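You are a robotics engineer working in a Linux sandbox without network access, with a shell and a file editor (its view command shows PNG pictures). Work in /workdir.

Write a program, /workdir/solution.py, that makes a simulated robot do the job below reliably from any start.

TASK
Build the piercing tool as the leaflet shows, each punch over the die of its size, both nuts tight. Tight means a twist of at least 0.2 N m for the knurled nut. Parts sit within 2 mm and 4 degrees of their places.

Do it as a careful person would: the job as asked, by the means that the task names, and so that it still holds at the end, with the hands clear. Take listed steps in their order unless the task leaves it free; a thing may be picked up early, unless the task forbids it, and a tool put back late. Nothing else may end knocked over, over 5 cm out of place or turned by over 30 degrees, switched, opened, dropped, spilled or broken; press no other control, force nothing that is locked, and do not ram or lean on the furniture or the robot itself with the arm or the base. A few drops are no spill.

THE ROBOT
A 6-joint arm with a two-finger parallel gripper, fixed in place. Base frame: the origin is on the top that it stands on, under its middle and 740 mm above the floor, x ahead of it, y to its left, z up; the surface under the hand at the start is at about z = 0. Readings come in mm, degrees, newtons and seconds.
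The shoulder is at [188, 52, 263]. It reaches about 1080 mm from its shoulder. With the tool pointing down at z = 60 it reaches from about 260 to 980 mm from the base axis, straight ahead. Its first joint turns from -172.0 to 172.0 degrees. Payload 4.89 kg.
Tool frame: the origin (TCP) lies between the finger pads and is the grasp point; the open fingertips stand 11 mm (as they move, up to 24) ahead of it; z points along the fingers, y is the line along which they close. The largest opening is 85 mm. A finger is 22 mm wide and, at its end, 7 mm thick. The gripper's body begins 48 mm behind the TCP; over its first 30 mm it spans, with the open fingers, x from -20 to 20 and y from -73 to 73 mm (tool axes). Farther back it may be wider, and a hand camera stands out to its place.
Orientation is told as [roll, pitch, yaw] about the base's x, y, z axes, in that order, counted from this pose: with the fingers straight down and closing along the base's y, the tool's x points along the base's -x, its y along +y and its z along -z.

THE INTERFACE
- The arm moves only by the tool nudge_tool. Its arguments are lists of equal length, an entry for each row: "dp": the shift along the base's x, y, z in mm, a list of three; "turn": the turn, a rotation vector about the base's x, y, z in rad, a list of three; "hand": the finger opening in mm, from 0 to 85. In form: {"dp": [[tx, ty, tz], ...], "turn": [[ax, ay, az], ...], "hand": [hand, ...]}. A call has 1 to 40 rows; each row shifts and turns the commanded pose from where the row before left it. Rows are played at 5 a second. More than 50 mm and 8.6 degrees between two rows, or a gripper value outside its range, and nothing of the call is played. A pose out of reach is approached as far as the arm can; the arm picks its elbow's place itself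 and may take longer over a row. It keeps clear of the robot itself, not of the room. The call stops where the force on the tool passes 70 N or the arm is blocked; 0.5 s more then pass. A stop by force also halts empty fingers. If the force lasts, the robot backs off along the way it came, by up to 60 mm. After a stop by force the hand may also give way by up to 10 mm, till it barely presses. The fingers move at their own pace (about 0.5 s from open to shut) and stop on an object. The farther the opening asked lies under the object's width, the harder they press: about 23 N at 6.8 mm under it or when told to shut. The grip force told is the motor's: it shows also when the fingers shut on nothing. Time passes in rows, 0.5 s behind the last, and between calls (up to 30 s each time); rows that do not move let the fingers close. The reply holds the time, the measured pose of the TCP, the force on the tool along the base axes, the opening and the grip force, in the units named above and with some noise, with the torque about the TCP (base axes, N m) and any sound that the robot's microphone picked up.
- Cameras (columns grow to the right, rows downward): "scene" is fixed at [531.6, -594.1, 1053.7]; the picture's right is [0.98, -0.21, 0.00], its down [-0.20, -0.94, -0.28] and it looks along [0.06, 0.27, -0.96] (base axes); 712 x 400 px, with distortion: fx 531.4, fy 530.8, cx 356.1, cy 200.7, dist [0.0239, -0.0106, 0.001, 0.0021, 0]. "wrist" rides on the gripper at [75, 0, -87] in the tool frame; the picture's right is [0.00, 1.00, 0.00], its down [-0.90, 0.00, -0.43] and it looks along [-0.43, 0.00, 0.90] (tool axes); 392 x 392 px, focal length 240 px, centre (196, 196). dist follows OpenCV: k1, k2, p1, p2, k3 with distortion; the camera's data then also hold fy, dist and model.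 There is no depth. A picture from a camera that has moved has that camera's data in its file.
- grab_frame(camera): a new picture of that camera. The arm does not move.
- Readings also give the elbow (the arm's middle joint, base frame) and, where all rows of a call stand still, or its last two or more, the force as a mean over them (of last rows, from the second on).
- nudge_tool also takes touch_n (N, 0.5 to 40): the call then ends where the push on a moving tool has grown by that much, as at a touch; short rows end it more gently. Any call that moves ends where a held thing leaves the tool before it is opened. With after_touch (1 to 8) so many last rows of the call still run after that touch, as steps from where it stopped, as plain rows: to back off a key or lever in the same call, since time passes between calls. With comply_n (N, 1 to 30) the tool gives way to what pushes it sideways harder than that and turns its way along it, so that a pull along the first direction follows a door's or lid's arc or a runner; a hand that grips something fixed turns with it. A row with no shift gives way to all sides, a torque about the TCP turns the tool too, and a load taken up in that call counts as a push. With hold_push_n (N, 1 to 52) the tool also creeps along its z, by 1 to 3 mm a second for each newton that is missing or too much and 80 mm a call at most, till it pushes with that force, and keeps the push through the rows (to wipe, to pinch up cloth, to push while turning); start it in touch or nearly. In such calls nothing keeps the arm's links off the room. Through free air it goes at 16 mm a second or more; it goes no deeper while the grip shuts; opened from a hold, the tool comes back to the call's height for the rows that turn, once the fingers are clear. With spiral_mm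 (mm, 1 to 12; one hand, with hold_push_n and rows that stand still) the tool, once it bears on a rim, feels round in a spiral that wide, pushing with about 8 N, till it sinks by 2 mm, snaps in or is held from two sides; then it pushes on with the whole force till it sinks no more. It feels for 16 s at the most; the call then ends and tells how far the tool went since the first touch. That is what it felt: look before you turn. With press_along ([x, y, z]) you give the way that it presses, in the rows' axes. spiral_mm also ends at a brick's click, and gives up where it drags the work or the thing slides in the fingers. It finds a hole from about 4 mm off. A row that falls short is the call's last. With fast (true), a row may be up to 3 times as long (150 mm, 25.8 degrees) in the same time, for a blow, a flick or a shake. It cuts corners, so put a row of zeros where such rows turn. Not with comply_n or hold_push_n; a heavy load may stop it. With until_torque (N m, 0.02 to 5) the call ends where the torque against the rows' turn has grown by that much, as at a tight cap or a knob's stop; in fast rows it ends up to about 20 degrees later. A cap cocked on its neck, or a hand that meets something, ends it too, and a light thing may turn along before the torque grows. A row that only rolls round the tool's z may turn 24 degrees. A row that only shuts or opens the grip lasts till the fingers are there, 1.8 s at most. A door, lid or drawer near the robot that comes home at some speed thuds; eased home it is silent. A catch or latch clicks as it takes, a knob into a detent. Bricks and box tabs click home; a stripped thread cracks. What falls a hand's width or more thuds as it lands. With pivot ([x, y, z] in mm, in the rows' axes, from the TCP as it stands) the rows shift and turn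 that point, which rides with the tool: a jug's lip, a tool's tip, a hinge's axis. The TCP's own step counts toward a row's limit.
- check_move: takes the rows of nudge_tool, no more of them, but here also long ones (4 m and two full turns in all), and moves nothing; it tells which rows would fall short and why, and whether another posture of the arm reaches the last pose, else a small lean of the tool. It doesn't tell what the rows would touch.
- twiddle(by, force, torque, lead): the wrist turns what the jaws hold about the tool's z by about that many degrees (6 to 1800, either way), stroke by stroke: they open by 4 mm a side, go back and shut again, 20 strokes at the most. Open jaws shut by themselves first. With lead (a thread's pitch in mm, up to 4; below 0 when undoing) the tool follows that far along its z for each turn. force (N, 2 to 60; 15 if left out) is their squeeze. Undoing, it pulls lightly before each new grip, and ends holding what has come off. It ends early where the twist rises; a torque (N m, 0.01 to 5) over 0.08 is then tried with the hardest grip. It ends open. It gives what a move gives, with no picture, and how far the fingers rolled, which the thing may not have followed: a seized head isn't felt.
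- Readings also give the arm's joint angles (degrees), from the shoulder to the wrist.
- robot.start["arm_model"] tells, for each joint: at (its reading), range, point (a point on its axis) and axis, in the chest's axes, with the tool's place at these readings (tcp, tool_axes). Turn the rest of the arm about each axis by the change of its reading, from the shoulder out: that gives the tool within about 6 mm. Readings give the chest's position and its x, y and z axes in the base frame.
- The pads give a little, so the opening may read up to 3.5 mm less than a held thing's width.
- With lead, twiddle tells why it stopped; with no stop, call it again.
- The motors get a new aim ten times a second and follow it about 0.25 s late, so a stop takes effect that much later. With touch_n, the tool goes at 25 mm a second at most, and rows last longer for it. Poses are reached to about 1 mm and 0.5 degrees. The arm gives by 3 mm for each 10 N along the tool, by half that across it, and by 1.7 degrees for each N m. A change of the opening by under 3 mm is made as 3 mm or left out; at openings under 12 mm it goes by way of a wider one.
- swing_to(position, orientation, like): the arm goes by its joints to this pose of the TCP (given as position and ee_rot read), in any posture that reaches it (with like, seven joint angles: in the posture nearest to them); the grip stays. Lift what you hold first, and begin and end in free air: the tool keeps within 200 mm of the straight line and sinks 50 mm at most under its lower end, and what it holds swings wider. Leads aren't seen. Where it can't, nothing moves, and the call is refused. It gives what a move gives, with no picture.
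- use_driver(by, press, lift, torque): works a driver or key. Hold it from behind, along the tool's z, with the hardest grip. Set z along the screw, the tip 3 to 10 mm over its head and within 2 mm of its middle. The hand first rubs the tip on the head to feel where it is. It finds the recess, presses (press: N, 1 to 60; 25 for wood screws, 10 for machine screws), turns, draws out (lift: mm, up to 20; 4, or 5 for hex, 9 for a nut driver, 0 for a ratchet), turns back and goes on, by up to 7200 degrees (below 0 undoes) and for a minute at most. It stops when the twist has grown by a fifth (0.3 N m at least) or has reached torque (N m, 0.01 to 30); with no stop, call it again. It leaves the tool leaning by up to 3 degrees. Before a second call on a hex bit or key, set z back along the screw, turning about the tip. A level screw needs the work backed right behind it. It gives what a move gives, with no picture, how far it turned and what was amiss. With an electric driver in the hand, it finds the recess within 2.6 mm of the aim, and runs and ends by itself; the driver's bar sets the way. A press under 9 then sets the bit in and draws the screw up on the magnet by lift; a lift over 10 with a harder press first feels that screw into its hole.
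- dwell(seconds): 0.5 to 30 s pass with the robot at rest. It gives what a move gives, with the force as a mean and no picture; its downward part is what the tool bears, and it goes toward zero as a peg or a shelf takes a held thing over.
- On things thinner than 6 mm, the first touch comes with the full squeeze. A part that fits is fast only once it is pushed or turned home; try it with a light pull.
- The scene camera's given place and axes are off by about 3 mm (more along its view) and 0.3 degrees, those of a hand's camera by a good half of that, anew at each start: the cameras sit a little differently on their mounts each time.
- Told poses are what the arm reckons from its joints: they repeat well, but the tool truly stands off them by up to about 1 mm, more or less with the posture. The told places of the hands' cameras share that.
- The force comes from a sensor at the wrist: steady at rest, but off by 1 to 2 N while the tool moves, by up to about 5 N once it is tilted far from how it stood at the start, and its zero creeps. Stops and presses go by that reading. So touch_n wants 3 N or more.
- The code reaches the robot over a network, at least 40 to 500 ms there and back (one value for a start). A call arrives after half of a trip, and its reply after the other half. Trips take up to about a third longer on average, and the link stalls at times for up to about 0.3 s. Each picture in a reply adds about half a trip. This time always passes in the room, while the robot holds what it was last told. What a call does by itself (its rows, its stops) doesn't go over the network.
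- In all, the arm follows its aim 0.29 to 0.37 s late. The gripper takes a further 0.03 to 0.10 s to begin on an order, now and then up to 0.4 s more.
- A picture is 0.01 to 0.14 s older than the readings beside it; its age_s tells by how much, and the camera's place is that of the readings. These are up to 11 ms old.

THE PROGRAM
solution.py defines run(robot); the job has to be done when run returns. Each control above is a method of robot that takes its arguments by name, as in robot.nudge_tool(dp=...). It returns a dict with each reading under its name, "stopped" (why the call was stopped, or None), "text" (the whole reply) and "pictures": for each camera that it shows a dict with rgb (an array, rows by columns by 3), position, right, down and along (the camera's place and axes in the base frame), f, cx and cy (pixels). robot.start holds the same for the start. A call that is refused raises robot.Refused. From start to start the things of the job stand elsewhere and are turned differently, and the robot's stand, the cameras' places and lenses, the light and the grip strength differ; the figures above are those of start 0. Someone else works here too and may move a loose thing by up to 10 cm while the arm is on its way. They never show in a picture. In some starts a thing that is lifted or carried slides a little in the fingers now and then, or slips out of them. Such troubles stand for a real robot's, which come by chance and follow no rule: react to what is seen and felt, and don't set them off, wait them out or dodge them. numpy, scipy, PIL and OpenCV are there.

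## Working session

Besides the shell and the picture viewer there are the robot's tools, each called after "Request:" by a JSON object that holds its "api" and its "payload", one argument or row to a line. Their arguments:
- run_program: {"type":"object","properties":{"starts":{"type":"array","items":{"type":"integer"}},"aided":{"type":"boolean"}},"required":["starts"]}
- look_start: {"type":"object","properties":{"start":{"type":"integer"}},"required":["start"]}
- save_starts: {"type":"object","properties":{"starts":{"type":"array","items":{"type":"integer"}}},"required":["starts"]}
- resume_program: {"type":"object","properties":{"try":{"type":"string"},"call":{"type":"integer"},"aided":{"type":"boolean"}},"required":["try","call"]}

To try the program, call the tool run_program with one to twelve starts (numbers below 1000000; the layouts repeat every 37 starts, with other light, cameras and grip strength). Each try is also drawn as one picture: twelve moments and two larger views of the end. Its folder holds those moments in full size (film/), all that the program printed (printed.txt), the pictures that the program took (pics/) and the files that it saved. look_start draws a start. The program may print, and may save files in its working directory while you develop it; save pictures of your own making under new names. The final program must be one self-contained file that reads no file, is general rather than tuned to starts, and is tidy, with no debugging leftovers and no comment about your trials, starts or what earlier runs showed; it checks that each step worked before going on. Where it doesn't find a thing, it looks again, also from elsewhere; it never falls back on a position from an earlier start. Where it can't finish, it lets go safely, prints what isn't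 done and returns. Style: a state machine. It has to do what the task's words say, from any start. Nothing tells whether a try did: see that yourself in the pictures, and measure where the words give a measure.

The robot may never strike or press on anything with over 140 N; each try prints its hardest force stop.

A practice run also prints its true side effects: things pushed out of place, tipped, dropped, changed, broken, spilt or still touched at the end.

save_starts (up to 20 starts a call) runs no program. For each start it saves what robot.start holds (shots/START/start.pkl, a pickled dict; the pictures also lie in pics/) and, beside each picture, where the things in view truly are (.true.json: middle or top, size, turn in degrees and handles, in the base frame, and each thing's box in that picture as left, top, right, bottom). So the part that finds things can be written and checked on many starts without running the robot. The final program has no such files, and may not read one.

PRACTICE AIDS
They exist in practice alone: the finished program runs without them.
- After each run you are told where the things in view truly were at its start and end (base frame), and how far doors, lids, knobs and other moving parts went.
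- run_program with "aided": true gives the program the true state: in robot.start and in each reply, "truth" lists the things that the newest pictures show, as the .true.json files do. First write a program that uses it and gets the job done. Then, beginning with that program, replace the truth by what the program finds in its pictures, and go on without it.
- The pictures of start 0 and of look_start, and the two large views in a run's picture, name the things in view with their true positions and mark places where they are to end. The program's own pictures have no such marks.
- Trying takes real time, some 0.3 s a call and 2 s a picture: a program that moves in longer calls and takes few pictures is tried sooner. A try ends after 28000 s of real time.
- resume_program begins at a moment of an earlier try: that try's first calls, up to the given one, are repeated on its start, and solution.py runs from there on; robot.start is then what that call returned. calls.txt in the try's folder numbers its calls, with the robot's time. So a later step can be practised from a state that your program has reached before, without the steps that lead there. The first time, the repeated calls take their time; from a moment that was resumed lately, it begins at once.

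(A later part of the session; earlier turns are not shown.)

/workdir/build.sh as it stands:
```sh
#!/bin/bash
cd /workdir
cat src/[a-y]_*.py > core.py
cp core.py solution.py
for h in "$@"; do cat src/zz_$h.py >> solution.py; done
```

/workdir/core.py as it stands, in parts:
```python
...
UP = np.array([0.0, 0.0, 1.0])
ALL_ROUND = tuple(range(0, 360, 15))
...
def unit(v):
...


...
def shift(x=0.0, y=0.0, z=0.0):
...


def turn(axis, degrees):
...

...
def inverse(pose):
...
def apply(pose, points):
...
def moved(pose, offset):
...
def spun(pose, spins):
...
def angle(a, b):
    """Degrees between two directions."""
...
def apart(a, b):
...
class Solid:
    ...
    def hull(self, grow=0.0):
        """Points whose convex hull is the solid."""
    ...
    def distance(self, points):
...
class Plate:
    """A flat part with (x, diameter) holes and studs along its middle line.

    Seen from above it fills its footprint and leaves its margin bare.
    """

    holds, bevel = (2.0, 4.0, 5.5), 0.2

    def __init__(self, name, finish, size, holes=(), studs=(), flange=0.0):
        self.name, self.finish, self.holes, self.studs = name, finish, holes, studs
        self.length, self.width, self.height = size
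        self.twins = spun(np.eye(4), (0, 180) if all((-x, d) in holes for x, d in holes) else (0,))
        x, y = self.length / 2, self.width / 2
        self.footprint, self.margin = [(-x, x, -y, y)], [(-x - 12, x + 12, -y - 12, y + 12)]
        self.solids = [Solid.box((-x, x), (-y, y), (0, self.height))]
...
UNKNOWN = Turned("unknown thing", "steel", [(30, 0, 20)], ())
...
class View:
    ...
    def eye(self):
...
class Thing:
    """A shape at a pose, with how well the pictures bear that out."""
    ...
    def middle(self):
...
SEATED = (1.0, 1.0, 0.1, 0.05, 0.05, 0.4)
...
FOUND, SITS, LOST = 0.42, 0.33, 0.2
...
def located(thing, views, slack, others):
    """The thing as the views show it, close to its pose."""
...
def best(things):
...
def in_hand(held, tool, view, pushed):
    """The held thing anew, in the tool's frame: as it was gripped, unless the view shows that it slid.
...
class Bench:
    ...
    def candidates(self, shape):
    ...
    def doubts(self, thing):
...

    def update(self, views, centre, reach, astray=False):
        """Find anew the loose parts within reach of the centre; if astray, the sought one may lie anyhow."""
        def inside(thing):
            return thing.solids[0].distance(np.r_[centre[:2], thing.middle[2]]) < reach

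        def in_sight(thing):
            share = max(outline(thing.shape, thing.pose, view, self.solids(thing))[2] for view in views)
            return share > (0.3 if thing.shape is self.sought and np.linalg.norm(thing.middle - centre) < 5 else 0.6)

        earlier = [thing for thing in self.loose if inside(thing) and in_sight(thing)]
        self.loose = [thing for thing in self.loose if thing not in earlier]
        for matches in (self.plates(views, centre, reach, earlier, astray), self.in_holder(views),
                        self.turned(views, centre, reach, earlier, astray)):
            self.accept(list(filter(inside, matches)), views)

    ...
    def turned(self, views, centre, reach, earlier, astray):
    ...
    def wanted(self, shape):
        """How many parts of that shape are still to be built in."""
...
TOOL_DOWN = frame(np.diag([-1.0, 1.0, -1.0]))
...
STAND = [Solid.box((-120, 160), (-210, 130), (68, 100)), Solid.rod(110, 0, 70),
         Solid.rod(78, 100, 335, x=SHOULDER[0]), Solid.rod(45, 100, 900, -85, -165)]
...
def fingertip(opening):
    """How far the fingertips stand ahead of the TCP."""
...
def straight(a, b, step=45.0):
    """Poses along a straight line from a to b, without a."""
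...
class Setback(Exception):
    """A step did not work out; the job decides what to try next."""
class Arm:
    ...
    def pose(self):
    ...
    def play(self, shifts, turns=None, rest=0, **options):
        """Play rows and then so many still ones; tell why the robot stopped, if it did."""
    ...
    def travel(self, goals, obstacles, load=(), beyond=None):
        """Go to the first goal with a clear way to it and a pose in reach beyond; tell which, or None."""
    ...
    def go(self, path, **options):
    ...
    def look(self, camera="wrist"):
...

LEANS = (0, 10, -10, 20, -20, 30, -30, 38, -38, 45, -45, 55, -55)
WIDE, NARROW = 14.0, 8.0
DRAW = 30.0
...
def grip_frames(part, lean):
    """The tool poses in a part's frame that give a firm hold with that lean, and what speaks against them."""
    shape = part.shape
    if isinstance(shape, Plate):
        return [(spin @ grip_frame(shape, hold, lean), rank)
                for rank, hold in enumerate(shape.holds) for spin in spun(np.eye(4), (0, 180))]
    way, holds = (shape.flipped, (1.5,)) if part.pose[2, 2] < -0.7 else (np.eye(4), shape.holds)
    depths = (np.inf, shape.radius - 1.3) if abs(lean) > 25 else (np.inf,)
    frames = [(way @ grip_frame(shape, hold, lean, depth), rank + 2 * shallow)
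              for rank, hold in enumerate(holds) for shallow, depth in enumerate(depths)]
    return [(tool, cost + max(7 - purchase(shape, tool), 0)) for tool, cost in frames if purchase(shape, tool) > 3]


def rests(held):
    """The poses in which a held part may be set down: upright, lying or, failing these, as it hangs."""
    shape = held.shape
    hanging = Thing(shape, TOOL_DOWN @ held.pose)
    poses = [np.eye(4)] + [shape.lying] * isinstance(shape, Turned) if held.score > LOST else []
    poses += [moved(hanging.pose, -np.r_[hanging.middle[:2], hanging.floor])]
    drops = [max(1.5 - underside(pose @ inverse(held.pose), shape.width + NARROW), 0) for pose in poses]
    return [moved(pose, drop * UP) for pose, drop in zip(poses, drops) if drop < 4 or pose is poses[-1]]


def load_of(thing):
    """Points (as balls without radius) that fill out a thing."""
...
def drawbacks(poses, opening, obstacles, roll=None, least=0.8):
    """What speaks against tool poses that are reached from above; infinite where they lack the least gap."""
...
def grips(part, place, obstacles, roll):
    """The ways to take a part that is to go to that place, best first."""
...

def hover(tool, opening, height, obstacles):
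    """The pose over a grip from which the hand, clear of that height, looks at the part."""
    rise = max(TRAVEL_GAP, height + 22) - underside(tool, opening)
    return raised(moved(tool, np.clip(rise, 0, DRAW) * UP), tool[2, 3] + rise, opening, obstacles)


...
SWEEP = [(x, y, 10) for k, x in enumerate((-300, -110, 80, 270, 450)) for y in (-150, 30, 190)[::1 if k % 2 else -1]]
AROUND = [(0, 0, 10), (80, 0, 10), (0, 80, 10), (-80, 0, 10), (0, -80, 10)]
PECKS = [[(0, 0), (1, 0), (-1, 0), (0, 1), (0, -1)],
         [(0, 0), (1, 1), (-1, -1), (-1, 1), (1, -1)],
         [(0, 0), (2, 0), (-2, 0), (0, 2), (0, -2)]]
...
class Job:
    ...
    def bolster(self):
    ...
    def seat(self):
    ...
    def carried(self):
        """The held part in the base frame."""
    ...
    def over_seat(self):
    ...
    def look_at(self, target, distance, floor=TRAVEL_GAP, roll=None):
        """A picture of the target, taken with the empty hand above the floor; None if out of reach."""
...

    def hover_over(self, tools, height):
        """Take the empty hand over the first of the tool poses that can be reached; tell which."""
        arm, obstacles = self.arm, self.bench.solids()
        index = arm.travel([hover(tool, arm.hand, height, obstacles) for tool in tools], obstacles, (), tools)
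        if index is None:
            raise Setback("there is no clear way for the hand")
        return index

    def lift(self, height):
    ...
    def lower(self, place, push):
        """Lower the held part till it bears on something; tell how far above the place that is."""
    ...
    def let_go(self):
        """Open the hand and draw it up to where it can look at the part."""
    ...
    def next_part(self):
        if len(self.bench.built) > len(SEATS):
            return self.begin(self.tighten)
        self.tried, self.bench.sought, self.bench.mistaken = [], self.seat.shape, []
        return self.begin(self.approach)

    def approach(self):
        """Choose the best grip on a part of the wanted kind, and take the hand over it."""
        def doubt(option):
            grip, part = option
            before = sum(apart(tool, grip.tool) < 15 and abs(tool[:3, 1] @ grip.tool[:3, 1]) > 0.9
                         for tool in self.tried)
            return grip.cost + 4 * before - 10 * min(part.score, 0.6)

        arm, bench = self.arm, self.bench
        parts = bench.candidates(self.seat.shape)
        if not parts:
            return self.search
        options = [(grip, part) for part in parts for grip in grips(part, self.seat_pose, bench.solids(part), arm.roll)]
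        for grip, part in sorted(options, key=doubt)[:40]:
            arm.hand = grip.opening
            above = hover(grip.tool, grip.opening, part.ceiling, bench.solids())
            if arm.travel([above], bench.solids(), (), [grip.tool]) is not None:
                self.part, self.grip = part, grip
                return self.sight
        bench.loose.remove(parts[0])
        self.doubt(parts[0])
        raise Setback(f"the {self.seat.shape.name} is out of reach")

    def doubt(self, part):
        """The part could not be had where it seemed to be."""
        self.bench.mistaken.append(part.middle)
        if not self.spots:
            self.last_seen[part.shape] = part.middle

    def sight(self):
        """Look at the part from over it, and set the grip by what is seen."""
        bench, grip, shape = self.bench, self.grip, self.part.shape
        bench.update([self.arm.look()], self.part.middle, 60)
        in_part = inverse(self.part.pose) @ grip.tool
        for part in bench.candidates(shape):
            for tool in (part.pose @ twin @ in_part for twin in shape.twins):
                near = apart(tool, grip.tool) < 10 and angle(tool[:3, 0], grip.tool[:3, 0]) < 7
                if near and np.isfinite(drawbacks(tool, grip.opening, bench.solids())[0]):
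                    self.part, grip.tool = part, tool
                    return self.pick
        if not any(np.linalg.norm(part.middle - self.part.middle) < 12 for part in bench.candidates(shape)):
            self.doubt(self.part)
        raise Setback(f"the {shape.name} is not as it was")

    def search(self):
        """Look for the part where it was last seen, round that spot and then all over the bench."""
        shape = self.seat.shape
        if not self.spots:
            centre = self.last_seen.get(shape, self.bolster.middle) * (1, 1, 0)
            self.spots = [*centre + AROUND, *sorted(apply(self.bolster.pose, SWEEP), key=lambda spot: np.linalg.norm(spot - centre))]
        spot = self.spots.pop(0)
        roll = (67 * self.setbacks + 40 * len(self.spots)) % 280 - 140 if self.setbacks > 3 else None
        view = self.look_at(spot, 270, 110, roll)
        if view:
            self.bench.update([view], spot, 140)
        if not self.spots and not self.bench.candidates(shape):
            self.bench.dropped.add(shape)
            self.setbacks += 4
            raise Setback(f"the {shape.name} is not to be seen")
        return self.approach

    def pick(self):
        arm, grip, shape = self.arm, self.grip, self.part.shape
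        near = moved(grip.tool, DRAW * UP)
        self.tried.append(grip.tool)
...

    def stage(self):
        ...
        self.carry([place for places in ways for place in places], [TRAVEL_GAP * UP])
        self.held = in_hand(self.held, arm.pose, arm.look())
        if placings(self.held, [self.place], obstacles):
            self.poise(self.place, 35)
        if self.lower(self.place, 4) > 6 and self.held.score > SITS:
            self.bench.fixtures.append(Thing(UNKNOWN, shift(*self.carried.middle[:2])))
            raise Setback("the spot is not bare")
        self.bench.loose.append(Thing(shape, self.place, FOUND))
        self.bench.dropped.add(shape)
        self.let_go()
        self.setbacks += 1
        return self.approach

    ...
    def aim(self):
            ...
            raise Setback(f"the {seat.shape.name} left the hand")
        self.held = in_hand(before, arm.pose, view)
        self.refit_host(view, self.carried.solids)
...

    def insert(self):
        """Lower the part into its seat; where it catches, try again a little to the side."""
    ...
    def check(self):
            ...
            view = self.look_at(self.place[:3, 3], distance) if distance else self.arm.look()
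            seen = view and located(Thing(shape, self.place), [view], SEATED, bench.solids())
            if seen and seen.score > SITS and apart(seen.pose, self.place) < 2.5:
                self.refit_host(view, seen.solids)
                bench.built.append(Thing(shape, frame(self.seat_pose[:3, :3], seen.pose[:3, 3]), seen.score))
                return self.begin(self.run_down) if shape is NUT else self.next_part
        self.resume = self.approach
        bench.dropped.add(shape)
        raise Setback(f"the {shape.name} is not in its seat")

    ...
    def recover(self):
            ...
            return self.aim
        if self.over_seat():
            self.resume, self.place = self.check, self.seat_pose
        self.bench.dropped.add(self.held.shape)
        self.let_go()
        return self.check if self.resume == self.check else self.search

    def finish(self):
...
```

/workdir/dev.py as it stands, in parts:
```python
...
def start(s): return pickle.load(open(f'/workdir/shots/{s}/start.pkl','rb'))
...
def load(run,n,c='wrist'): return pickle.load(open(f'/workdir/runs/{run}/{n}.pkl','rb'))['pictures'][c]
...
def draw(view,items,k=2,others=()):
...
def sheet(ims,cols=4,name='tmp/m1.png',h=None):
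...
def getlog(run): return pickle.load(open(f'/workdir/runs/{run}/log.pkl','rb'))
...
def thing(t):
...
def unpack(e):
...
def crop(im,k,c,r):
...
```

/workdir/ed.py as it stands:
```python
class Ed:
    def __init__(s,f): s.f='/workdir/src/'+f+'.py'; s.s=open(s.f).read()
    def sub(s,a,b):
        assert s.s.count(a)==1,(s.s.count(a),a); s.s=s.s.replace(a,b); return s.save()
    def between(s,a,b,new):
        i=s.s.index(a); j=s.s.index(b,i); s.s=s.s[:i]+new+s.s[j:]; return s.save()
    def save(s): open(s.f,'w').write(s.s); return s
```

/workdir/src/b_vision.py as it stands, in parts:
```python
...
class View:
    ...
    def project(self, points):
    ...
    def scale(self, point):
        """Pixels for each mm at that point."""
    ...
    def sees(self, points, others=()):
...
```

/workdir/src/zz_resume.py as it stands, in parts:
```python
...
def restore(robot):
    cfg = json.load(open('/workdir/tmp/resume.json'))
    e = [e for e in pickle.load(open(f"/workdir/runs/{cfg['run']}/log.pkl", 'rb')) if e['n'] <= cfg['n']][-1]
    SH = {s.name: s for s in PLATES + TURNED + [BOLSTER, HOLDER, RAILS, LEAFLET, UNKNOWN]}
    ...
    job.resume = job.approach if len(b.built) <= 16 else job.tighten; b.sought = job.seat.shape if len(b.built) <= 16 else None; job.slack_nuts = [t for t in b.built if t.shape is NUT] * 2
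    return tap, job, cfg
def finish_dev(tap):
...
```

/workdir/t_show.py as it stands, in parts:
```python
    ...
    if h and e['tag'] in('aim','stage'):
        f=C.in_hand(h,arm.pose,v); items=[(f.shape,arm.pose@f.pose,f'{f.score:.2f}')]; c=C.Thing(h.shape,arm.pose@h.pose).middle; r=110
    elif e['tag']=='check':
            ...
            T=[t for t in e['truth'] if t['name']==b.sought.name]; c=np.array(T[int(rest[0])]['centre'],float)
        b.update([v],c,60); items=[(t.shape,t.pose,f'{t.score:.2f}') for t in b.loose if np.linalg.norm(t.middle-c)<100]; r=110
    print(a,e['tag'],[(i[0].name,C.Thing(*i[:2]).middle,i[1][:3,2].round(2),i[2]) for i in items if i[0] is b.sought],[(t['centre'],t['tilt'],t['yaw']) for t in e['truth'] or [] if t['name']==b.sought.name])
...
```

```bash
cd /workdir && cat > tmp/e1.py <<'EOF'
from ed import Ed
g=Ed('e_grips')
g.sub("LEANS = (0, 10, -10, 20, -20, 30, -30, 38, -38, 45, -45, 55, -55)","LEANS = (0, 10, -10, 20, -20, 30, -30, 38, -38, 45, -45, 55, -55, 90, -90)")
g.sub("if abs(lean) > 25 else (np.inf,)","if lean else (np.inf,)")
g.sub("""    poses = [np.eye(4)] + [shape.lying] * isinstance(shape, Turned) if held.score > LOST else []
    poses += [moved(hanging.pose, -np.r_[hanging.middle[:2], hanging.floor])]
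""","""    poses = [np.eye(4), *shape.falls[:1]] if held.score > LOST else []
    poses += [moved(hanging.pose, -np.r_[hanging.middle[:2], hanging.floor])]
""")
g.sub('''def hover(tool''','''def escape(part, obstacles, towards):
    """The shift that best slides a part into the open without bringing it up against anything."""
    points = np.vstack(load_of(part))[:, :3]
    if isinstance(part.shape, Turned):
        points = np.vstack([solid.hull() for solid in part.solids])
    points = np.vstack([points, (points + part.middle) / 2]) * (1, 1, 0) + part.middle[2] * UP
    solids = [solid for solid in [*obstacles, *STAND] if solid.hull()[:, 2].max() > part.floor + 3]

    def merit(step):
        free = [min(solid.distance(points + t * step).min() for solid in solids) for t in np.linspace(0, 1, 6)]
        return (min(free[-1], 30) - 5 * max(min(free[0], 3) - min(free), 0)
                - 0.1 * np.linalg.norm(step) + 0.04 * step @ unit(towards - part.middle))

    return max((apply(turn("z", way), (far, 0, 0)) for way in ALL_ROUND for far in (30, 55, 80)), key=merit)


def hover(tool''')
a=Ed('a_head')
a.sub("    holds, bevel = (2.0, 4.0, 5.5), 0.2","    holds, falls, bevel = (2.0, 4.0, 5.5), (), 0.2")
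j=Ed('f_job')
j.between('''    def approach(self):''','''    def pick(self):''','''    def approach(self):
        """Choose the best grip on a part of the wanted kind, and take the hand over it."""
        def cost(option):
            grip, part = option
            before = sum(apart(tool, grip.tool) < 15 and abs(tool[:3, 1] @ grip.tool[:3, 1]) > 0.9
                         for tool in self.tried)
            return grip.cost + 4 * before - 10 * min(part.score, 0.6) - 100 * bench.in_the_way(part)

        arm, bench = self.arm, self.bench
        parts = bench.candidates(self.seat.shape)
        if not parts:
            return self.search
        options = [(grip, part) for part in parts
                   for grip in grips(part, self.seat_pose, bench.solids(part), arm.roll)]
        for grip, part in sorted(options, key=cost)[:40]:
            arm.hand = grip.opening
            above = hover(grip.tool, grip.opening, part.ceiling, bench.solids())
            if arm.travel([above], bench.solids(), (), [grip.tool]) is not None:
                self.part, self.grip = part, grip
                return self.sight
        self.part = best(parts)
        if bench.doubts(self.part) % 2:
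            return self.drag
        self.give_over(self.part)
        raise Setback(f"the {self.seat.shape.name} is out of reach")

    def sight(self):
        """Look at the part from over it, and set the grip by what is seen."""
        def change(tool):
            return max(apart(tool, grip.tool) / 10, angle(tool[:3, 2], grip.tool[:3, 2]) / 7,
                       angle(tool[:3, 1], grip.tool[:3, 1]) / 20)

        bench, grip, shape = self.bench, self.grip, self.part.shape
        bench.update([self.arm.look()], self.part.middle, 60, astray=self.setbacks > 0)
        in_part = inverse(self.part.pose) @ grip.tool
        for part in bench.candidates(shape):
            tool = min(part.pose @ shape.twins @ in_part, key=change)
            if change(tool) < 1 and np.isfinite(drawbacks(tool, grip.opening, bench.solids())[0]):
                self.part, grip.tool = part, tool
                return self.pick
        if not any(np.linalg.norm(part.middle - self.part.middle) < 12 for part in bench.candidates(shape)):
            self.give_over(self.part)
        raise Setback(f"the {shape.name} is not as it was")

    def search(self):
        """Look for the part where it was last seen, round that spot and then all over the bench."""
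        bench, shape = self.bench, self.seat.shape
        if not self.spots:
            centre = self.last_seen.get(shape, self.bolster.middle) * (1, 1, 0)
            sweep = sorted(apply(self.bolster.pose, SWEEP), key=lambda spot: np.linalg.norm(spot - centre))
            self.spots = [*centre + AROUND, *sweep]
        spot = self.spots.pop(0)
        roll = (67 * self.setbacks + 40 * len(self.spots)) % 280 - 140 if self.setbacks > 3 else None
        view = self.look_at(spot, 270, 110, roll)
        if view:
            bench.update([view], spot, 140, astray=True)
        found = len(bench.candidates(shape))
        if found >= bench.wanted(shape) or found and len(self.spots) <= len(SWEEP):
            return self.approach
        if view and self.sitting(self.seat_pose, view):
            self.resume, self.place = self.check, self.seat_pose
            return self.check
        if not self.spots:
            self.setbacks += 4
            raise Setback(f"the {shape.name} is not to be seen")
        return self.search

    def drag(self):
        """Slide a part that leaves the fingers no room into the open, with their tips pressed on it."""
        arm, part, obstacles = self.arm, self.part, self.bench.solids(self.part)
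        step = escape(part, obstacles, self.bolster.middle)
        self.give_over(part)
        self.last_seen[part.shape], self.spots = part.middle + step, []
        arm.hand = max(part.shape.width - 22, 0)
        top = part.middle[2] + part.shape.height / 2 if part.pose[2, 2] > 0.9 else part.ceiling
        tools = spun(shift(*part.middle[:2], top + fingertip(arm.hand)), ALL_ROUND) @ TOOL_DOWN
        costs = drawbacks(tools, arm.hand, obstacles, arm.roll) + drawbacks(shift(*step) @ tools, arm.hand, obstacles)
        costs += 20 * np.abs(tools[:, :3, 1] @ part.pose[:3, 0]) * isinstance(part.shape, Plate)
        tools = [tools[k] for k in np.argsort(costs) if np.isfinite(costs[k])]
        tool = tools[self.hover_over(tools, part.ceiling)]
        arm.go(straight(arm.pose, moved(tool, 7 * UP)), touch_n=6)
        if arm.play([-1.2 * UP] * 9, touch_n=4):
            arm.play([step / 20] * 20, rest=2, hold_push_n=8)
        self.lift(DRAW)
        self.setbacks += 1
        return self.search

''')
j.sub('''    def hover_over(self''','''    def sitting(self, place, view):
        """The part that is due, if the view shows it in that place."""
        seen = located(Thing(self.seat.shape, place), [view], SEATED, self.bench.solids())
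        return seen if seen.score > SITS and apart(seen.pose, place) < 2.5 else None

    def give_over(self, part):
        """The part could not be had where it seemed to be."""
        self.bench.forget(part)
        if not self.spots:
            self.last_seen[part.shape] = part.middle

    def hover_over(self''')
j.sub("            self.doubt(self.part)\n            raise Setback(f\"the fingers missed","            self.bench.mistaken.append(self.part.middle)\n            raise Setback(f\"the fingers missed")
j.sub("self.held = in_hand(self.held, arm.pose, arm.look())","self.held = in_hand(self.held, arm.pose, arm.look(), self.misses > 0)")
j.sub('''        if self.lower(self.place, 4) > 6 and self.held.score > SITS:
            self.bench.fixtures.append(Thing(UNKNOWN, shift(*self.carried.middle[:2])))
''','''        if self.lower(self.place, 4) > 6 and self.held.score > SITS and self.misses <= len(PECKS):
            self.bench.fixtures.append(Thing(UNKNOWN, shift(*self.carried.middle[:2])))
            self.misses = len(PECKS) + 1
''')
j.sub('''        self.bench.dropped.add(shape)
        self.let_go()
        self.setbacks += 1''','''        self.let_go()
        self.setbacks += 1''')
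j.sub("self.held = in_hand(before, arm.pose, view)","self.held = in_hand(before, arm.pose, view, self.misses > 0)")
j.sub('''            seen = view and located(Thing(shape, self.place), [view], SEATED, bench.solids())
            if seen and seen.score > SITS and apart(seen.pose, self.place) < 2.5:
''','''            seen = view and self.sitting(self.place, view)
            if seen:
''')
j.sub('''        self.resume = self.approach
        bench.dropped.add(shape)
''','''        self.resume = self.search
''')
j.sub('''        if self.over_seat():
            self.resume, self.place = self.check, self.seat_pose
        self.bench.dropped.add(self.held.shape)
        self.let_go()
        return self.check if self.resume == self.check else self.search
''','''        self.resume, self.place = self.check if self.over_seat() else self.search, self.seat_pose
        self.let_go()
        return self.resume
''')
j.sub('''        arm, bench = self.arm, self.bench
        parts = bench.candidates(self.seat.shape)
        if not parts:''','''        arm, bench, self.resume = self.arm, self.bench, self.approach
        parts = bench.candidates(self.seat.shape)
        if not parts:''')
j.sub("self.tried, self.bench.sought, self.bench.mistaken = [], self.seat.shape, []","self.tried, self.spots, self.bench.sought, self.bench.mistaken = [], [], self.seat.shape, []")
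c=Ed('c_bench')
c.sub('''    def update(self''','''    def forget(self, thing):
        self.loose = [other for other in self.loose if other is not thing]
        self.mistaken.append(thing.middle)

    def in_the_way(self, thing):
        """Whether a loose thing lies on the tool."""
        return self.built[0].solids[0].distance(thing.middle * (1, 1, 0) + UP) < 5

    def update(self''')
EOF
python3 -c "import sys; sys.path.insert(0,'.'); exec(open('tmp/e1.py').read())" && sed -i 's/C.in_hand(h,arm.pose,v)/C.in_hand(h,arm.pose,v,False)/; s/b.update(\[v\],c,60)/b.update([v],c,60,True)/' t_show.py && ./build.sh dev && python3 -c "import core" && grep -n "dropped\|self.doubt" core.py; cat t_stray.py; cat t_plan.py
```

```text
912:                need += 0.07 * (self.doubts(thing) - 1)
# for every picture after a drop that shows the dropped part: is it found?
from dev import *; import core as C, sys, time
from t_drops import drops
np.set_printoptions(precision=0,suppress=True,linewidth=200)
ims=[]
for pat in sys.argv[1:]:
  for run,m,name,e0,later,_,ok in drops(pat):
    out=[]; first=None
    start={tuple(t['centre']) for x in getlog(run) if x['n']<m['n'] for t in x['truth'] or [] if t['name']==name}
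    for e in [x for x in getlog(run) if x['n']>m['n'] and x['tag'] in('search','check','sight')][:14]:
        T=[t for t in e['truth'] or [] if t['name']==name and all(np.linalg.norm(np.subtract(t['centre'],s))>2.5 for s in start)]
        if not T or len(out)>=4: continue
        t=T[0]; c=np.array(t['centre'],float)
        if first is None: first=t
        if np.linalg.norm(c-first['centre'])>3: break
        a,v,b,h=unpack(e); sh=SHAPE(name); b.built=b.built[:len(e0['built'])]; b.sought=sh; b.mistaken=[]
        uv=v.project(c)
        if not v.sees(c[None])[0] or (np.abs(uv-196)>170).any(): continue
        b.loose=[x for x in b.loose if x.shape is not sh or np.linalg.norm(x.middle-c)>30]
        old=list(b.loose); t0=time.time(); b.update([v],c*(1,1,0)+(30,20,0),140,True)
        hh=C.STUD_TOP if sh is C.PUNCH_PLATE else sh.height
        err=lambda x: np.linalg.norm(C.apply(x.pose,(0,0,hh/2))-c)
        cs=[x for x in b.candidates(sh) if x not in old and not any(np.linalg.norm(x.middle-q['centre'])<4 for q in e['truth'] if q['name']==name and q is not t)]
        s=' '.join(f"{x.score:.2f}e{err(x):.0f}t{C.angle(x.pose[:3,2],C.UP):.0f}" for x in cs) or '--'
        good=any(err(x)<5 for x in cs)
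        out.append(f"[{e['n']} {s}{'' if good else ' !'} {time.time()-t0:.0f}s]")
        if not good: ims.append(cv2.resize(crop(draw(v,[(x.shape,x.pose) for x in cs],3),3,uv,60 if 'plate' not in name else 130),(260,260),interpolation=cv2.INTER_AREA))
    if first: print(run[:3],run[9:],name.split()[-1],'z',first['centre'][2],'t',first['tilt'],*out,flush=True)
if ims: sheet(ims[:24],6)
from dev import *
from core import *
import time,sys
np.set_printoptions(precision=1,suppress=True,linewidth=200)
SH={s.name:s for s in PLATES+TURNED}
def world(s):
    o,ex,ey=bolster_truth(s); B=frame(np.c_[ex,ey,UP],o)
    b=Bench(); b.built=[Thing(BOLSTER,B)]
    b.fixtures=[Thing(HOLDER,B@shift(290,90,0)),Thing(RAILS,B@shift(-280,-5,0)@turn('z',90)),Thing(LEAFLET,pickle.load(open('tmp/leaf.pkl','rb'))[s])]
    for t in truth(s):
        sh=SH[t['name']]
        z=t['foot_top_z'][0] if not t['tilt'] else t['centre'][2]-t['size'][2]/2
        b.loose.append(Thing(sh,shift(*t['centre'][:2],z)@turn('z',t['yaw'])))
    return b,B
if __name__=='__main__':
  for s in [int(a) for a in sys.argv[1:]] or [x for x in STARTS if x<37 or x==50]:
    b,B=world(s); t0=time.time(); out=[]; roll=0
    for seat in SEATS:
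        place=B@shift(seat.x,0,seat.z)
        opts=[(g,p) for p in b.candidates(seat.shape) for g in grips(p,place,b.solids(p),roll)[:1]]
        if not opts:
            p=b.candidates(seat.shape)[0]
            out.append(f'[NONE {seat.shape.name} {p.pose[:3,3]}]')
        else:
            g,p=min(opts,key=lambda o:o[0].cost)
            lean=angle(g.tool[:3,2],-UP)
            hv=hover(g.tool,g.opening,p.ceiling,b.solids())
            ok=room([hv],g.opening,b.solids())[0]
            out.append(f"{g.cost:.0f}"+(f"/L{lean:.0f}" if lean>1 else '')+('' if g.direct else f'[STAGE {seat.shape.name}]')+('n' if g.opening<p.shape.width+10 else '')+(f'[hover {ok:.0f}]' if ok<5 else ''))
        b.loose.remove(p); b.built.append(Thing(seat.shape,place))
    print(s,' '.join(out),f't{time.time()-t0:.0f}',flush=True)
```

```bash
cd /workdir && cat > t_nuts.py <<'EOF'
# all pictures that show a nut that is not upright (truth tilt>20): scores of the upright / flipped / tipped / lying hypotheses
from dev import *; import core as C, sys, glob
np.set_printoptions(precision=0,suppress=True,linewidth=200)
ims=[]
for run in sorted(os.path.basename(d) for p in sys.argv[1:] for d in glob.glob(f'runs/{p}*') if os.path.exists(d+'/log.pkl')):
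    seen={}
    for e in getlog(run):
        if e['tag'] not in('search','sight','check') or 'mount' not in e or 'loose' not in e: continue
        for t in e['truth'] or []:
            if t['name']=='knurled nut' and t['tilt']>20 and len(e['built'])>=15:
                key=tuple(np.round(np.array(t['centre'])/4)); seen[key]=seen.get(key,0)+1
                if seen[key]>3: continue
                a,v,b,h=unpack(e); c=np.array(t['centre'],float); uv=v.project(c)
                if not v.sees(c[None])[0] or (np.abs(uv-196)>175).any(): continue
                b.loose=[x for x in b.loose if x.shape is not C.NUT]; known=b.solids()
                res=list(b.turned([v],c,40,[],True)); res=[x for x in res if x.shape is C.NUT and np.linalg.norm(x.middle-c)<12]
                by={}
                for x in res:
                    k=int(round(C.angle(x.pose[:3,2],C.UP))); by[k]=max(by.get(k,0),round(x.score,2))
                print(run,e['n'],e['tag'],'true',t['tilt'],t['centre'][2],'px/mm %.1f'%v.scale(c),by)
                w=C.best(res)
                ims.append(cv2.resize(crop(draw(v,[],6),6,uv,22*v.scale(c)),(200,200),interpolation=cv2.INTER_AREA))
sheet(ims[:32],8)
EOF
python3 t_nuts.py 015 018 022
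```

```text
015_start20 301 check true 49 11.0 px/mm 0.7 {0: np.float64(0.36), 180: np.float64(0.3), 90: np.float64(0.28), 49: np.float64(0.58)}
015_start20 304 check true 49 11.0 px/mm 0.6 {0: np.float64(0.43), 180: np.float64(0.34), 90: np.float64(0.28), 49: np.float64(0.54)}
015_start4 309 check true 180 9.0 px/mm 0.8 {0: np.float64(0.7), 180: np.float64(0.67), 90: np.float64(0.28), 49: np.float64(0.46)}
015_start4 312 check true 180 9.0 px/mm 0.7 {0: np.float64(0.64), 180: np.float64(0.53), 90: np.float64(0.28), 49: np.float64(0.7)}
015_start4 333 sight true 49 11.0 px/mm 1.3 {0: np.float64(0.34), 180: np.float64(0.28), 90: np.float64(0.31), 49: np.float64(0.59)}
015_start4 338 search true 49 11.0 px/mm 0.9 {0: np.float64(0.6), 180: np.float64(0.33), 90: np.float64(0.22), 49: np.float64(0.75)}
015_start4 341 sight true 49 11.0 px/mm 1.3 {0: np.float64(0.33), 180: np.float64(0.26), 90: np.float64(0.24), 49: np.float64(0.62)}
015_start4 420 sight true 90 13.0 px/mm 1.5 {0: np.float64(0.19), 180: np.float64(0.24), 90: np.float64(0.49), 49: np.float64(0.2)}
015_start6 326 check true 180 9.0 px/mm 0.6 {0: np.float64(0.63), 180: np.float64(0.6), 90: np.float64(0.45), 49: np.float64(0.66)}
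015_start6 326 check true 90 13.0 px/mm 0.9 {0: np.float64(0.48), 180: np.float64(0.33), 90: np.float64(0.7), 49: np.float64(0.37)}
015_start6 329 check true 180 9.0 px/mm 0.6 {0: np.float64(0.75), 180: np.float64(0.65), 90: np.float64(0.39), 49: np.float64(0.49)}
015_start6 329 check true 90 13.0 px/mm 0.7 {0: np.float64(0.51), 180: np.float64(0.36), 90: np.float64(0.37), 49: np.float64(0.45)}
015_start6 334 search true 90 13.0 px/mm 0.9 {0: np.float64(0.46), 180: np.float64(0.29), 90: np.float64(0.27), 49: np.float64(0.43)}
015_start9 347 check true 180 -731.0 px/mm 0.2 {}
015_start9 350 check true 180 -731.0 px/mm 0.2 {}
015_start9 355 search true 180 -731.0 px/mm 0.2 {}
018_start1 324 search true 180 9.0 px/mm 0.9 {0: np.float64(0.78), 180: np.float64(0.68), 90: np.float64(0.24), 49: np.float64(0.41)}
018_start1 327 sight true 180 9.0 px/mm 1.3 {0: np.float64(0.46), 180: np.float64(0.47), 90: np.float64(0.2), 49: np.float64(0.3)}
018_start1 332 sight true 180 9.0 px/mm 1.4 {0: np.float64(0.49), 180: np.float64(0.72), 90: np.float64(0.18), 49: np.float64(0.26)}
018_start1 379 sight true 90 13.0 px/mm 1.2 {0: np.float64(0.3), 180: np.float64(0.31), 90: np.float64(0.61), 49: np.float64(0.25)}
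022_start24 611 search true 180 9.0 px/mm 0.8 {0: np.float64(0.69), 180: np.float64(0.67), 90: np.float64(0.34), 49: np.float64(0.54)}
022_start24 627 check true 180 9.0 px/mm 0.7 {0: np.float64(0.51), 180: np.float64(0.57), 90: np.float64(0.39), 49: np.float64(0.41)}
022_start24 650 sight true 180 9.0 px/mm 1.3 {0: np.float64(0.52), 180: np.float64(0.68), 90: np.float64(0.22), 49: np.float64(0.36)}
022_start24 665 sight true 180 9.0 px/mm 1.3 {0: np.float64(0.54), 180: np.float64(0.7), 90: np.float64(0.23), 49: np.float64(0.41)}
022_start24 680 sight true 180 9.0 px/mm 1.3 {0: np.float64(0.54), 180: np.float64(0.71), 90: np.float64(0.22), 49: np.float64(0.39)}
022_start24 830 sight true 180 9.0 px/mm 1.3 {0: np.float64(0.53), 180: np.float64(0.71), 90: np.float64(0.25), 49: np.float64(0.41)}
022_start24 890 sight true 180 9.0 px/mm 1.3 {0: np.float64(0.53), 180: np.float64(0.69), 90: np.float64(0.22), 49: np.float64(0.48)}
022_start24 905 sight true 180 9.0 px/mm 1.3 {0: np.float64(0.55), 180: np.float64(0.68), 90: np.float64(0.24), 49: np.float64(0.45)}
```

View /workdir/tmp/m1.png

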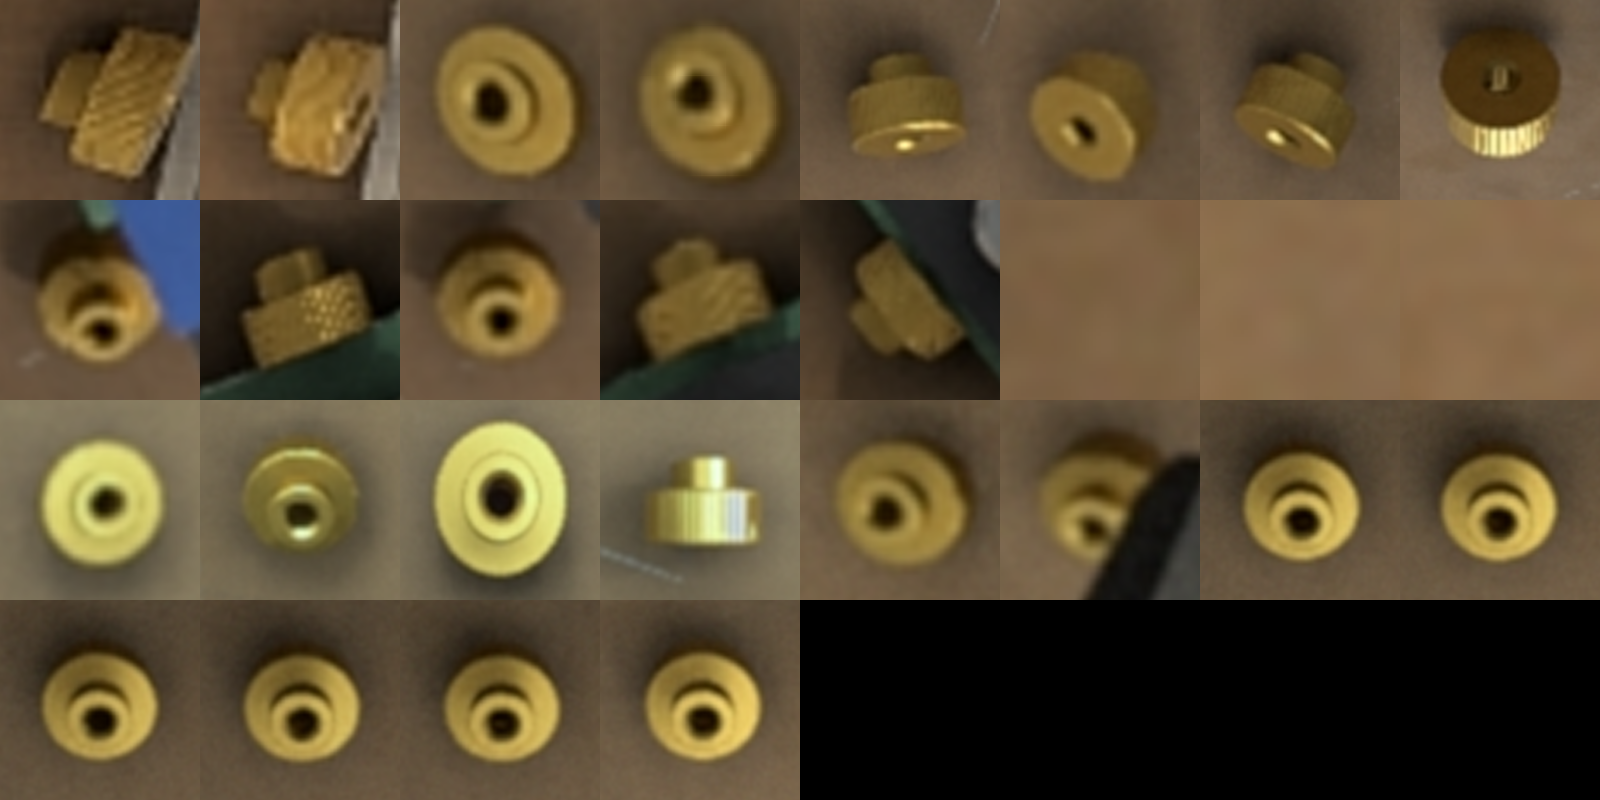

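```bash
cd /workdir && for a in "17 200 225" "23 160 185" "32 90 112"; do set -- $a; echo "--- $1"; awk -v lo=$2 -v hi=$3 '{ if (match($0,/#[0-9]+/)) { n=substr($0,RSTART+1,RLENGTH-1)+0; if (n>=lo && n<=hi) print substr($0,1,200) } }' runs/022_start$1/trace.txt; done; head -3 runs/022_start17/calls.txt; grep -n "^21[0-9] " runs/022_start17/calls.txt | cut -c1-120
```

```text
--- 17
== 7 stripper plate #200 t=302.1
  sight #202-203 [ 270.7 -445.7    9.9] 0.93 err [ 0.7  0.3 -0.1] tilt 0.0/0 lean 20 cost 2.9
      #208 nudge [] pos [553.1, -390.1, 138.0] F [1.9, -0.1, 0.1] o 49.6 g 0.1  |  ['heard: thud']
  !! aim #206-209 t=320.8: the held thing left the tool (test) 
  recover #209-213 
  search #213-216 [(array([ 557.1, -404.9,    4.9]), 0.95, 'err [ 1.1  0.1 -0.1] tilt 0.3/0')]
  !! approach #216-216 t=327.9: the stripper plate is out of reach 
  recover #216-218 
  search #218-221 [(array([ 557.1, -405. ,    4.6]), 0.93, 'err [ 1.1  0.  -0.4] tilt 0.8/0')]
  !! approach #221-221 t=334.3: the stripper plate is out of reach 
  recover #221-223 
  search #223-226 [(array([ 556.8, -404.7,    5.1]), 0.91, 'err [0.8 0.3 0.1] tilt 0.5/0')]
--- 23
      #161 nudge [] pos [863.9, -485.9, 126.4] F [0.3, -0.5, 0.4] o 4.8 g 0.1  | stopped in row 8: the held thing left the tool 
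  recover #162-166 
  search #166-169 -
  search #169-172 -
  search #172-175 [(array([ 892.4, -265. ,    8.5]), 0.62, 'err [0.4 2.  0.5] tilt 90.0/90')]
  !! approach #175-175 t=236.8: the medium die bush is out of reach 
  recover #175-177 
  search #177-180 -
  search #180-183 -
  search #183-186 -
--- 32
  !! aim #92-95 t=127.6: the held thing left the tool (test) 
  recover #95-99 
  search #99-102 -
  search #102-105 [(array([ 438.7, -307.9,    8. ]), 0.41, 'err [-0.3  0.1 -0. ] tilt 90.0/90')]
  !! approach #105-105 t=138.5: the guide pillar is out of reach 
  recover #105-107 
  search #107-110 -
  search #110-113 -
1 1.1 s nudge_tool
2 1.3 s grab_frame
3 2.4 s check_move
210:210 322.2 s nudge_tool
211:211 323.9 s nudge_tool
212:212 324.9 s nudge_tool
213:213 326.1 s nudge_tool
214:214 326.4 s check_move
215:215 327.9 s nudge_tool
216:216 328.0 s grab_frame
217:217 331.3 s nudge_tool
218:218 332.5 s nudge_tool
219:219 332.9 s check_move
```

```bash
cd /workdir && python3 - <<'EOF'
from ed import Ed
r=Ed('zz_resume')
r.sub("""    cfg = json.load(open('/workdir/tmp/resume.json'))
""","""    cfg = min(json.load(open('/workdir/tmp/resume.json')), key=lambda c: np.linalg.norm(np.subtract(c['pos'], robot.start['position'])))
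""")
r.sub("    return tap, job, cfg","""    if cfg.get('at'): job.last_seen[job.seat.shape] = np.array(cfg['at'], float)
    if cfg.get('parts'):
        goal = len(b.built) + cfg['parts']; nxt = job.next_part
        def next_part(): return None if len(b.built) >= goal else nxt()
        job.next_part = next_part
    return tap, job, cfg""")
open('mkres.py','w').write('''# usage: mkres.py run:n:state[:parts[:x,y]] ...   (n must be a move call)
import sys, json, pickle
out=[]
for a in sys.argv[1:]:
    run,n,state,*rest=a.split(':'); M=pickle.load(open(f'runs/{run}/moves.pkl','rb'))
    m=[m for m in M if m['n']<=int(n)][-1]
    out.append(dict(run=run,n=m['n'],state=state,pos=list(map(float,m['position'])),parts=int(rest[0]) if rest else 0,at=[*map(float,rest[1].split(',')),10] if len(rest)>1 else None))
    print(run,m['n'])
json.dump(out,open('tmp/resume.json','w'))
''')
EOF
python3 mkres.py 022_start17:215:search:1:557,-405 022_start23:174:search:1:892,-265 022_start32:104:search:1:439,-308 && ./build.sh dev resume
```

```text
022_start17 215
022_start23 174
022_start32 104
```

Request:
{"api": "resume_program", "payload": {
  "try": "022_start17",
  "call": 215,
  "aided": true
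}}

```text
start 17: the program ran to its end; ended at 431 s after 52 calls; force stops 0; side effects: none; picture: runs/023_start17/film.png
truly, at the start (base frame, mm): guide pillar middle [750.0, -240.0, 48.0], turned 0.0 degrees; guide pillar middle [795.0, -240.0, 48.0], turned 0.0 degrees; small die bush middle [628.0, -502.0, 9.0], turned -60.0 degrees; medium die bush middle [756.0, -479.0, 9.0], turned 165.0 degrees; large die bush middle [817.0, -173.0, 9.0], turned 123.0 degrees; die plate middle [272.0, -307.0, 15.0], turned -3.0 degrees; stripper plate middle [270.0, -446.0, 15.0], turned 0.0 degrees; die spring middle [736.0, -321.0, 15.0], turned 173.0 degrees; die spring middle [989.0, -136.0, 15.0], turned -69.0 degrees; punch plate middle [512.0, -230.0, 19.0], turned 3.0 degrees; small punch middle [885.0, -240.0, 31.0], turned 0.0 degrees; medium punch middle [798.0, -460.0, 27.0], turned 47.0 degrees; large punch middle [705.0, -472.0, 27.0], turned -170.0 degrees; backing plate middle [456.0, -463.0, 5.0], turned 165.0 degrees; knurled nut middle [866.0, -300.0, 9.0], turned -177.0 degrees; knurled nut middle [751.0, -131.0, 9.0], turned 93.0 degrees
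truly, at the end (base frame, mm): guide pillar middle [478.0, -330.0, 48.0], turned -30.0 degrees; guide pillar middle [622.0, -330.0, 48.0], turned -15.0 degrees; small die bush middle [526.0, -330.0, 23.0], turned -78.0 degrees; medium die bush middle [548.0, -330.0, 23.0], turned 165.0 degrees; large die bush middle [574.0, -330.0, 23.0], turned 109.0 degrees; die plate middle [550.0, -330.0, 27.0], turned 0.0 degrees; stripper plate middle [550.0, -330.0, 36.0], turned 0.0 degrees; die spring middle [736.0, -321.0, 15.0], turned 173.0 degrees; die spring middle [989.0, -136.0, 15.0], turned -69.0 degrees; punch plate middle [512.0, -230.0, 19.0], turned 3.0 degrees; small punch middle [885.0, -240.0, 31.0], turned 0.0 degrees; medium punch middle [798.0, -460.0, 27.0], turned 47.0 degrees; large punch middle [705.0, -472.0, 27.0], turned -170.0 degrees; backing plate middle [456.0, -463.0, 5.0], turned 165.0 degrees; knurled nut middle [866.0, -300.0, 9.0], turned -177.0 degrees; knurled nut middle [751.0, -131.0, 9.0], turned 93.0 degrees
sight: the stripper plate is not as it was
approach: the stripper plate is out of reach
drag: there is no clear way for the hand
approach: the stripper plate is out of reach
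approach: the stripper plate is out of reach
```

Request:
{"api": "resume_program", "payload": {
  "try": "022_start23",
  "call": 174,
  "aided": true
}}

```text
start 23: the program ran to its end; ended at 758 s after 275 calls; force stops 0; side effects: none; picture: runs/024_start23/film.png
truly, at the start (base frame, mm): guide pillar middle [750.0, -240.0, 48.0], turned 0.0 degrees; guide pillar middle [795.0, -240.0, 48.0], turned 0.0 degrees; small die bush middle [588.0, -411.0, 9.0], turned 117.0 degrees; medium die bush middle [934.0, -515.0, 9.0], turned -81.0 degrees; large die bush middle [489.0, -457.0, 9.0], turned -51.0 degrees; die plate middle [270.0, -298.0, 15.0], turned 0.0 degrees; stripper plate middle [270.0, -446.0, 15.0], turned 0.0 degrees; die spring middle [842.0, -311.0, 15.0], turned 115.0 degrees; die spring middle [723.0, -384.0, 15.0], turned -140.0 degrees; punch plate middle [343.0, -222.0, 28.0], turned 9.0 degrees; small punch middle [885.0, -240.0, 31.0], turned 0.0 degrees; medium punch middle [702.0, -438.0, 27.0], turned -159.0 degrees; large punch middle [693.0, -208.0, 27.0], turned -93.0 degrees; backing plate middle [270.0, -372.0, 15.0], turned 0.0 degrees; knurled nut middle [566.0, -466.0, 9.0], turned 148.0 degrees; knurled nut middle [656.0, -451.0, 9.0], turned 89.0 degrees
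truly, at the end (base frame, mm): guide pillar middle [622.0, -330.0, 48.0], turned -6.0 degrees; guide pillar middle [478.0, -330.0, 48.0], turned -29.0 degrees; small die bush middle [505.0, -298.0, 29.0], turned -115.0 degrees; medium die bush middle [892.0, -267.0, 8.0], turned -96.0 degrees; large die bush middle [489.0, -457.0, 9.0], turned -51.0 degrees; die plate middle [270.0, -298.0, 15.0], turned 0.0 degrees; stripper plate middle [270.0, -446.0, 15.0], turned 0.0 degrees; die spring middle [842.0, -311.0, 15.0], turned 115.0 degrees; die spring middle [723.0, -384.0, 15.0], turned -140.0 degrees; punch plate middle [343.0, -222.0, 28.0], turned 9.0 degrees; medium punch middle [702.0, -438.0, 27.0], turned -159.0 degrees; large punch middle [693.0, -208.0, 27.0], turned -93.0 degrees; backing plate middle [270.0, -372.0, 15.0], turned 0.0 degrees; knurled nut middle [566.0, -466.0, 9.0], turned 148.0 degrees; knurled nut middle [656.0, -451.0, 9.0], turned 89.0 degrees
approach: the medium die bush is out of reach
sight: the medium die bush is not as it was
drag: there is no clear way for the hand
approach: the medium die bush is out of reach
drag: there is no clear way for the hand
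sight: the medium die bush is not as it was
approach: the medium die bush is out of reach
sight: the medium die bush is not as it was
sight: the medium die bush is not as it was
search: the medium die bush is not to be seen
sight: the medium die bush is not as it was
search: the medium die bush is not to be seen
sight: the medium die bush is not as it was
sight: the medium die bush is not as it was
sight: the medium die bush is not as it was
search: the medium die bush is not to be seen
Not done: medium die bush, large die bush, die plate, stripper plate, die spring, die spring, punch plate, small punch, medium punch, large punch, backing plate, knurled nut, knurled nut, tightening the nuts
```

Request:
{"api": "resume_program", "payload": {
  "try": "022_start32",
  "call": 104,
  "aided": true
}}

```text
start 32: the program ran to its end; ended at 198 s after 30 calls; force stops 0; side effects: none; picture: runs/025_start32/film.png
truly, at the start (base frame, mm): guide pillar middle [240.0, -350.0, 48.0], turned 90.0 degrees; guide pillar middle [240.0, -305.0, 48.0], turned 90.0 degrees; small die bush middle [514.0, -308.0, 9.0], turned 57.0 degrees; medium die bush middle [244.0, -657.0, 9.0], turned 112.0 degrees; large die bush middle [460.0, -294.0, 9.0], turned -131.0 degrees; die plate middle [298.0, -830.0, 15.0], turned 90.0 degrees; stripper plate middle [446.0, -830.0, 15.0], turned 90.0 degrees; die spring middle [481.0, -364.0, 15.0], turned 127.0 degrees; die spring middle [167.0, -132.0, 15.0], turned -75.0 degrees; punch plate middle [224.0, -830.0, 29.0], turned 90.0 degrees; small punch middle [240.0, -215.0, 31.0], turned 90.0 degrees; medium punch middle [307.0, -407.0, 27.0], turned 158.0 degrees; large punch middle [246.0, -507.0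, 27.0], turned -62.0 degrees; backing plate middle [466.0, -669.0, 5.0], turned -21.0 degrees; knurled nut middle [406.0, -249.0, 9.0], turned -4.0 degrees; knurled nut middle [360.0, -51.0, 9.0], turned -145.0 degrees
truly, at the end (base frame, mm): 
sight: the guide pillar is not as it was
```

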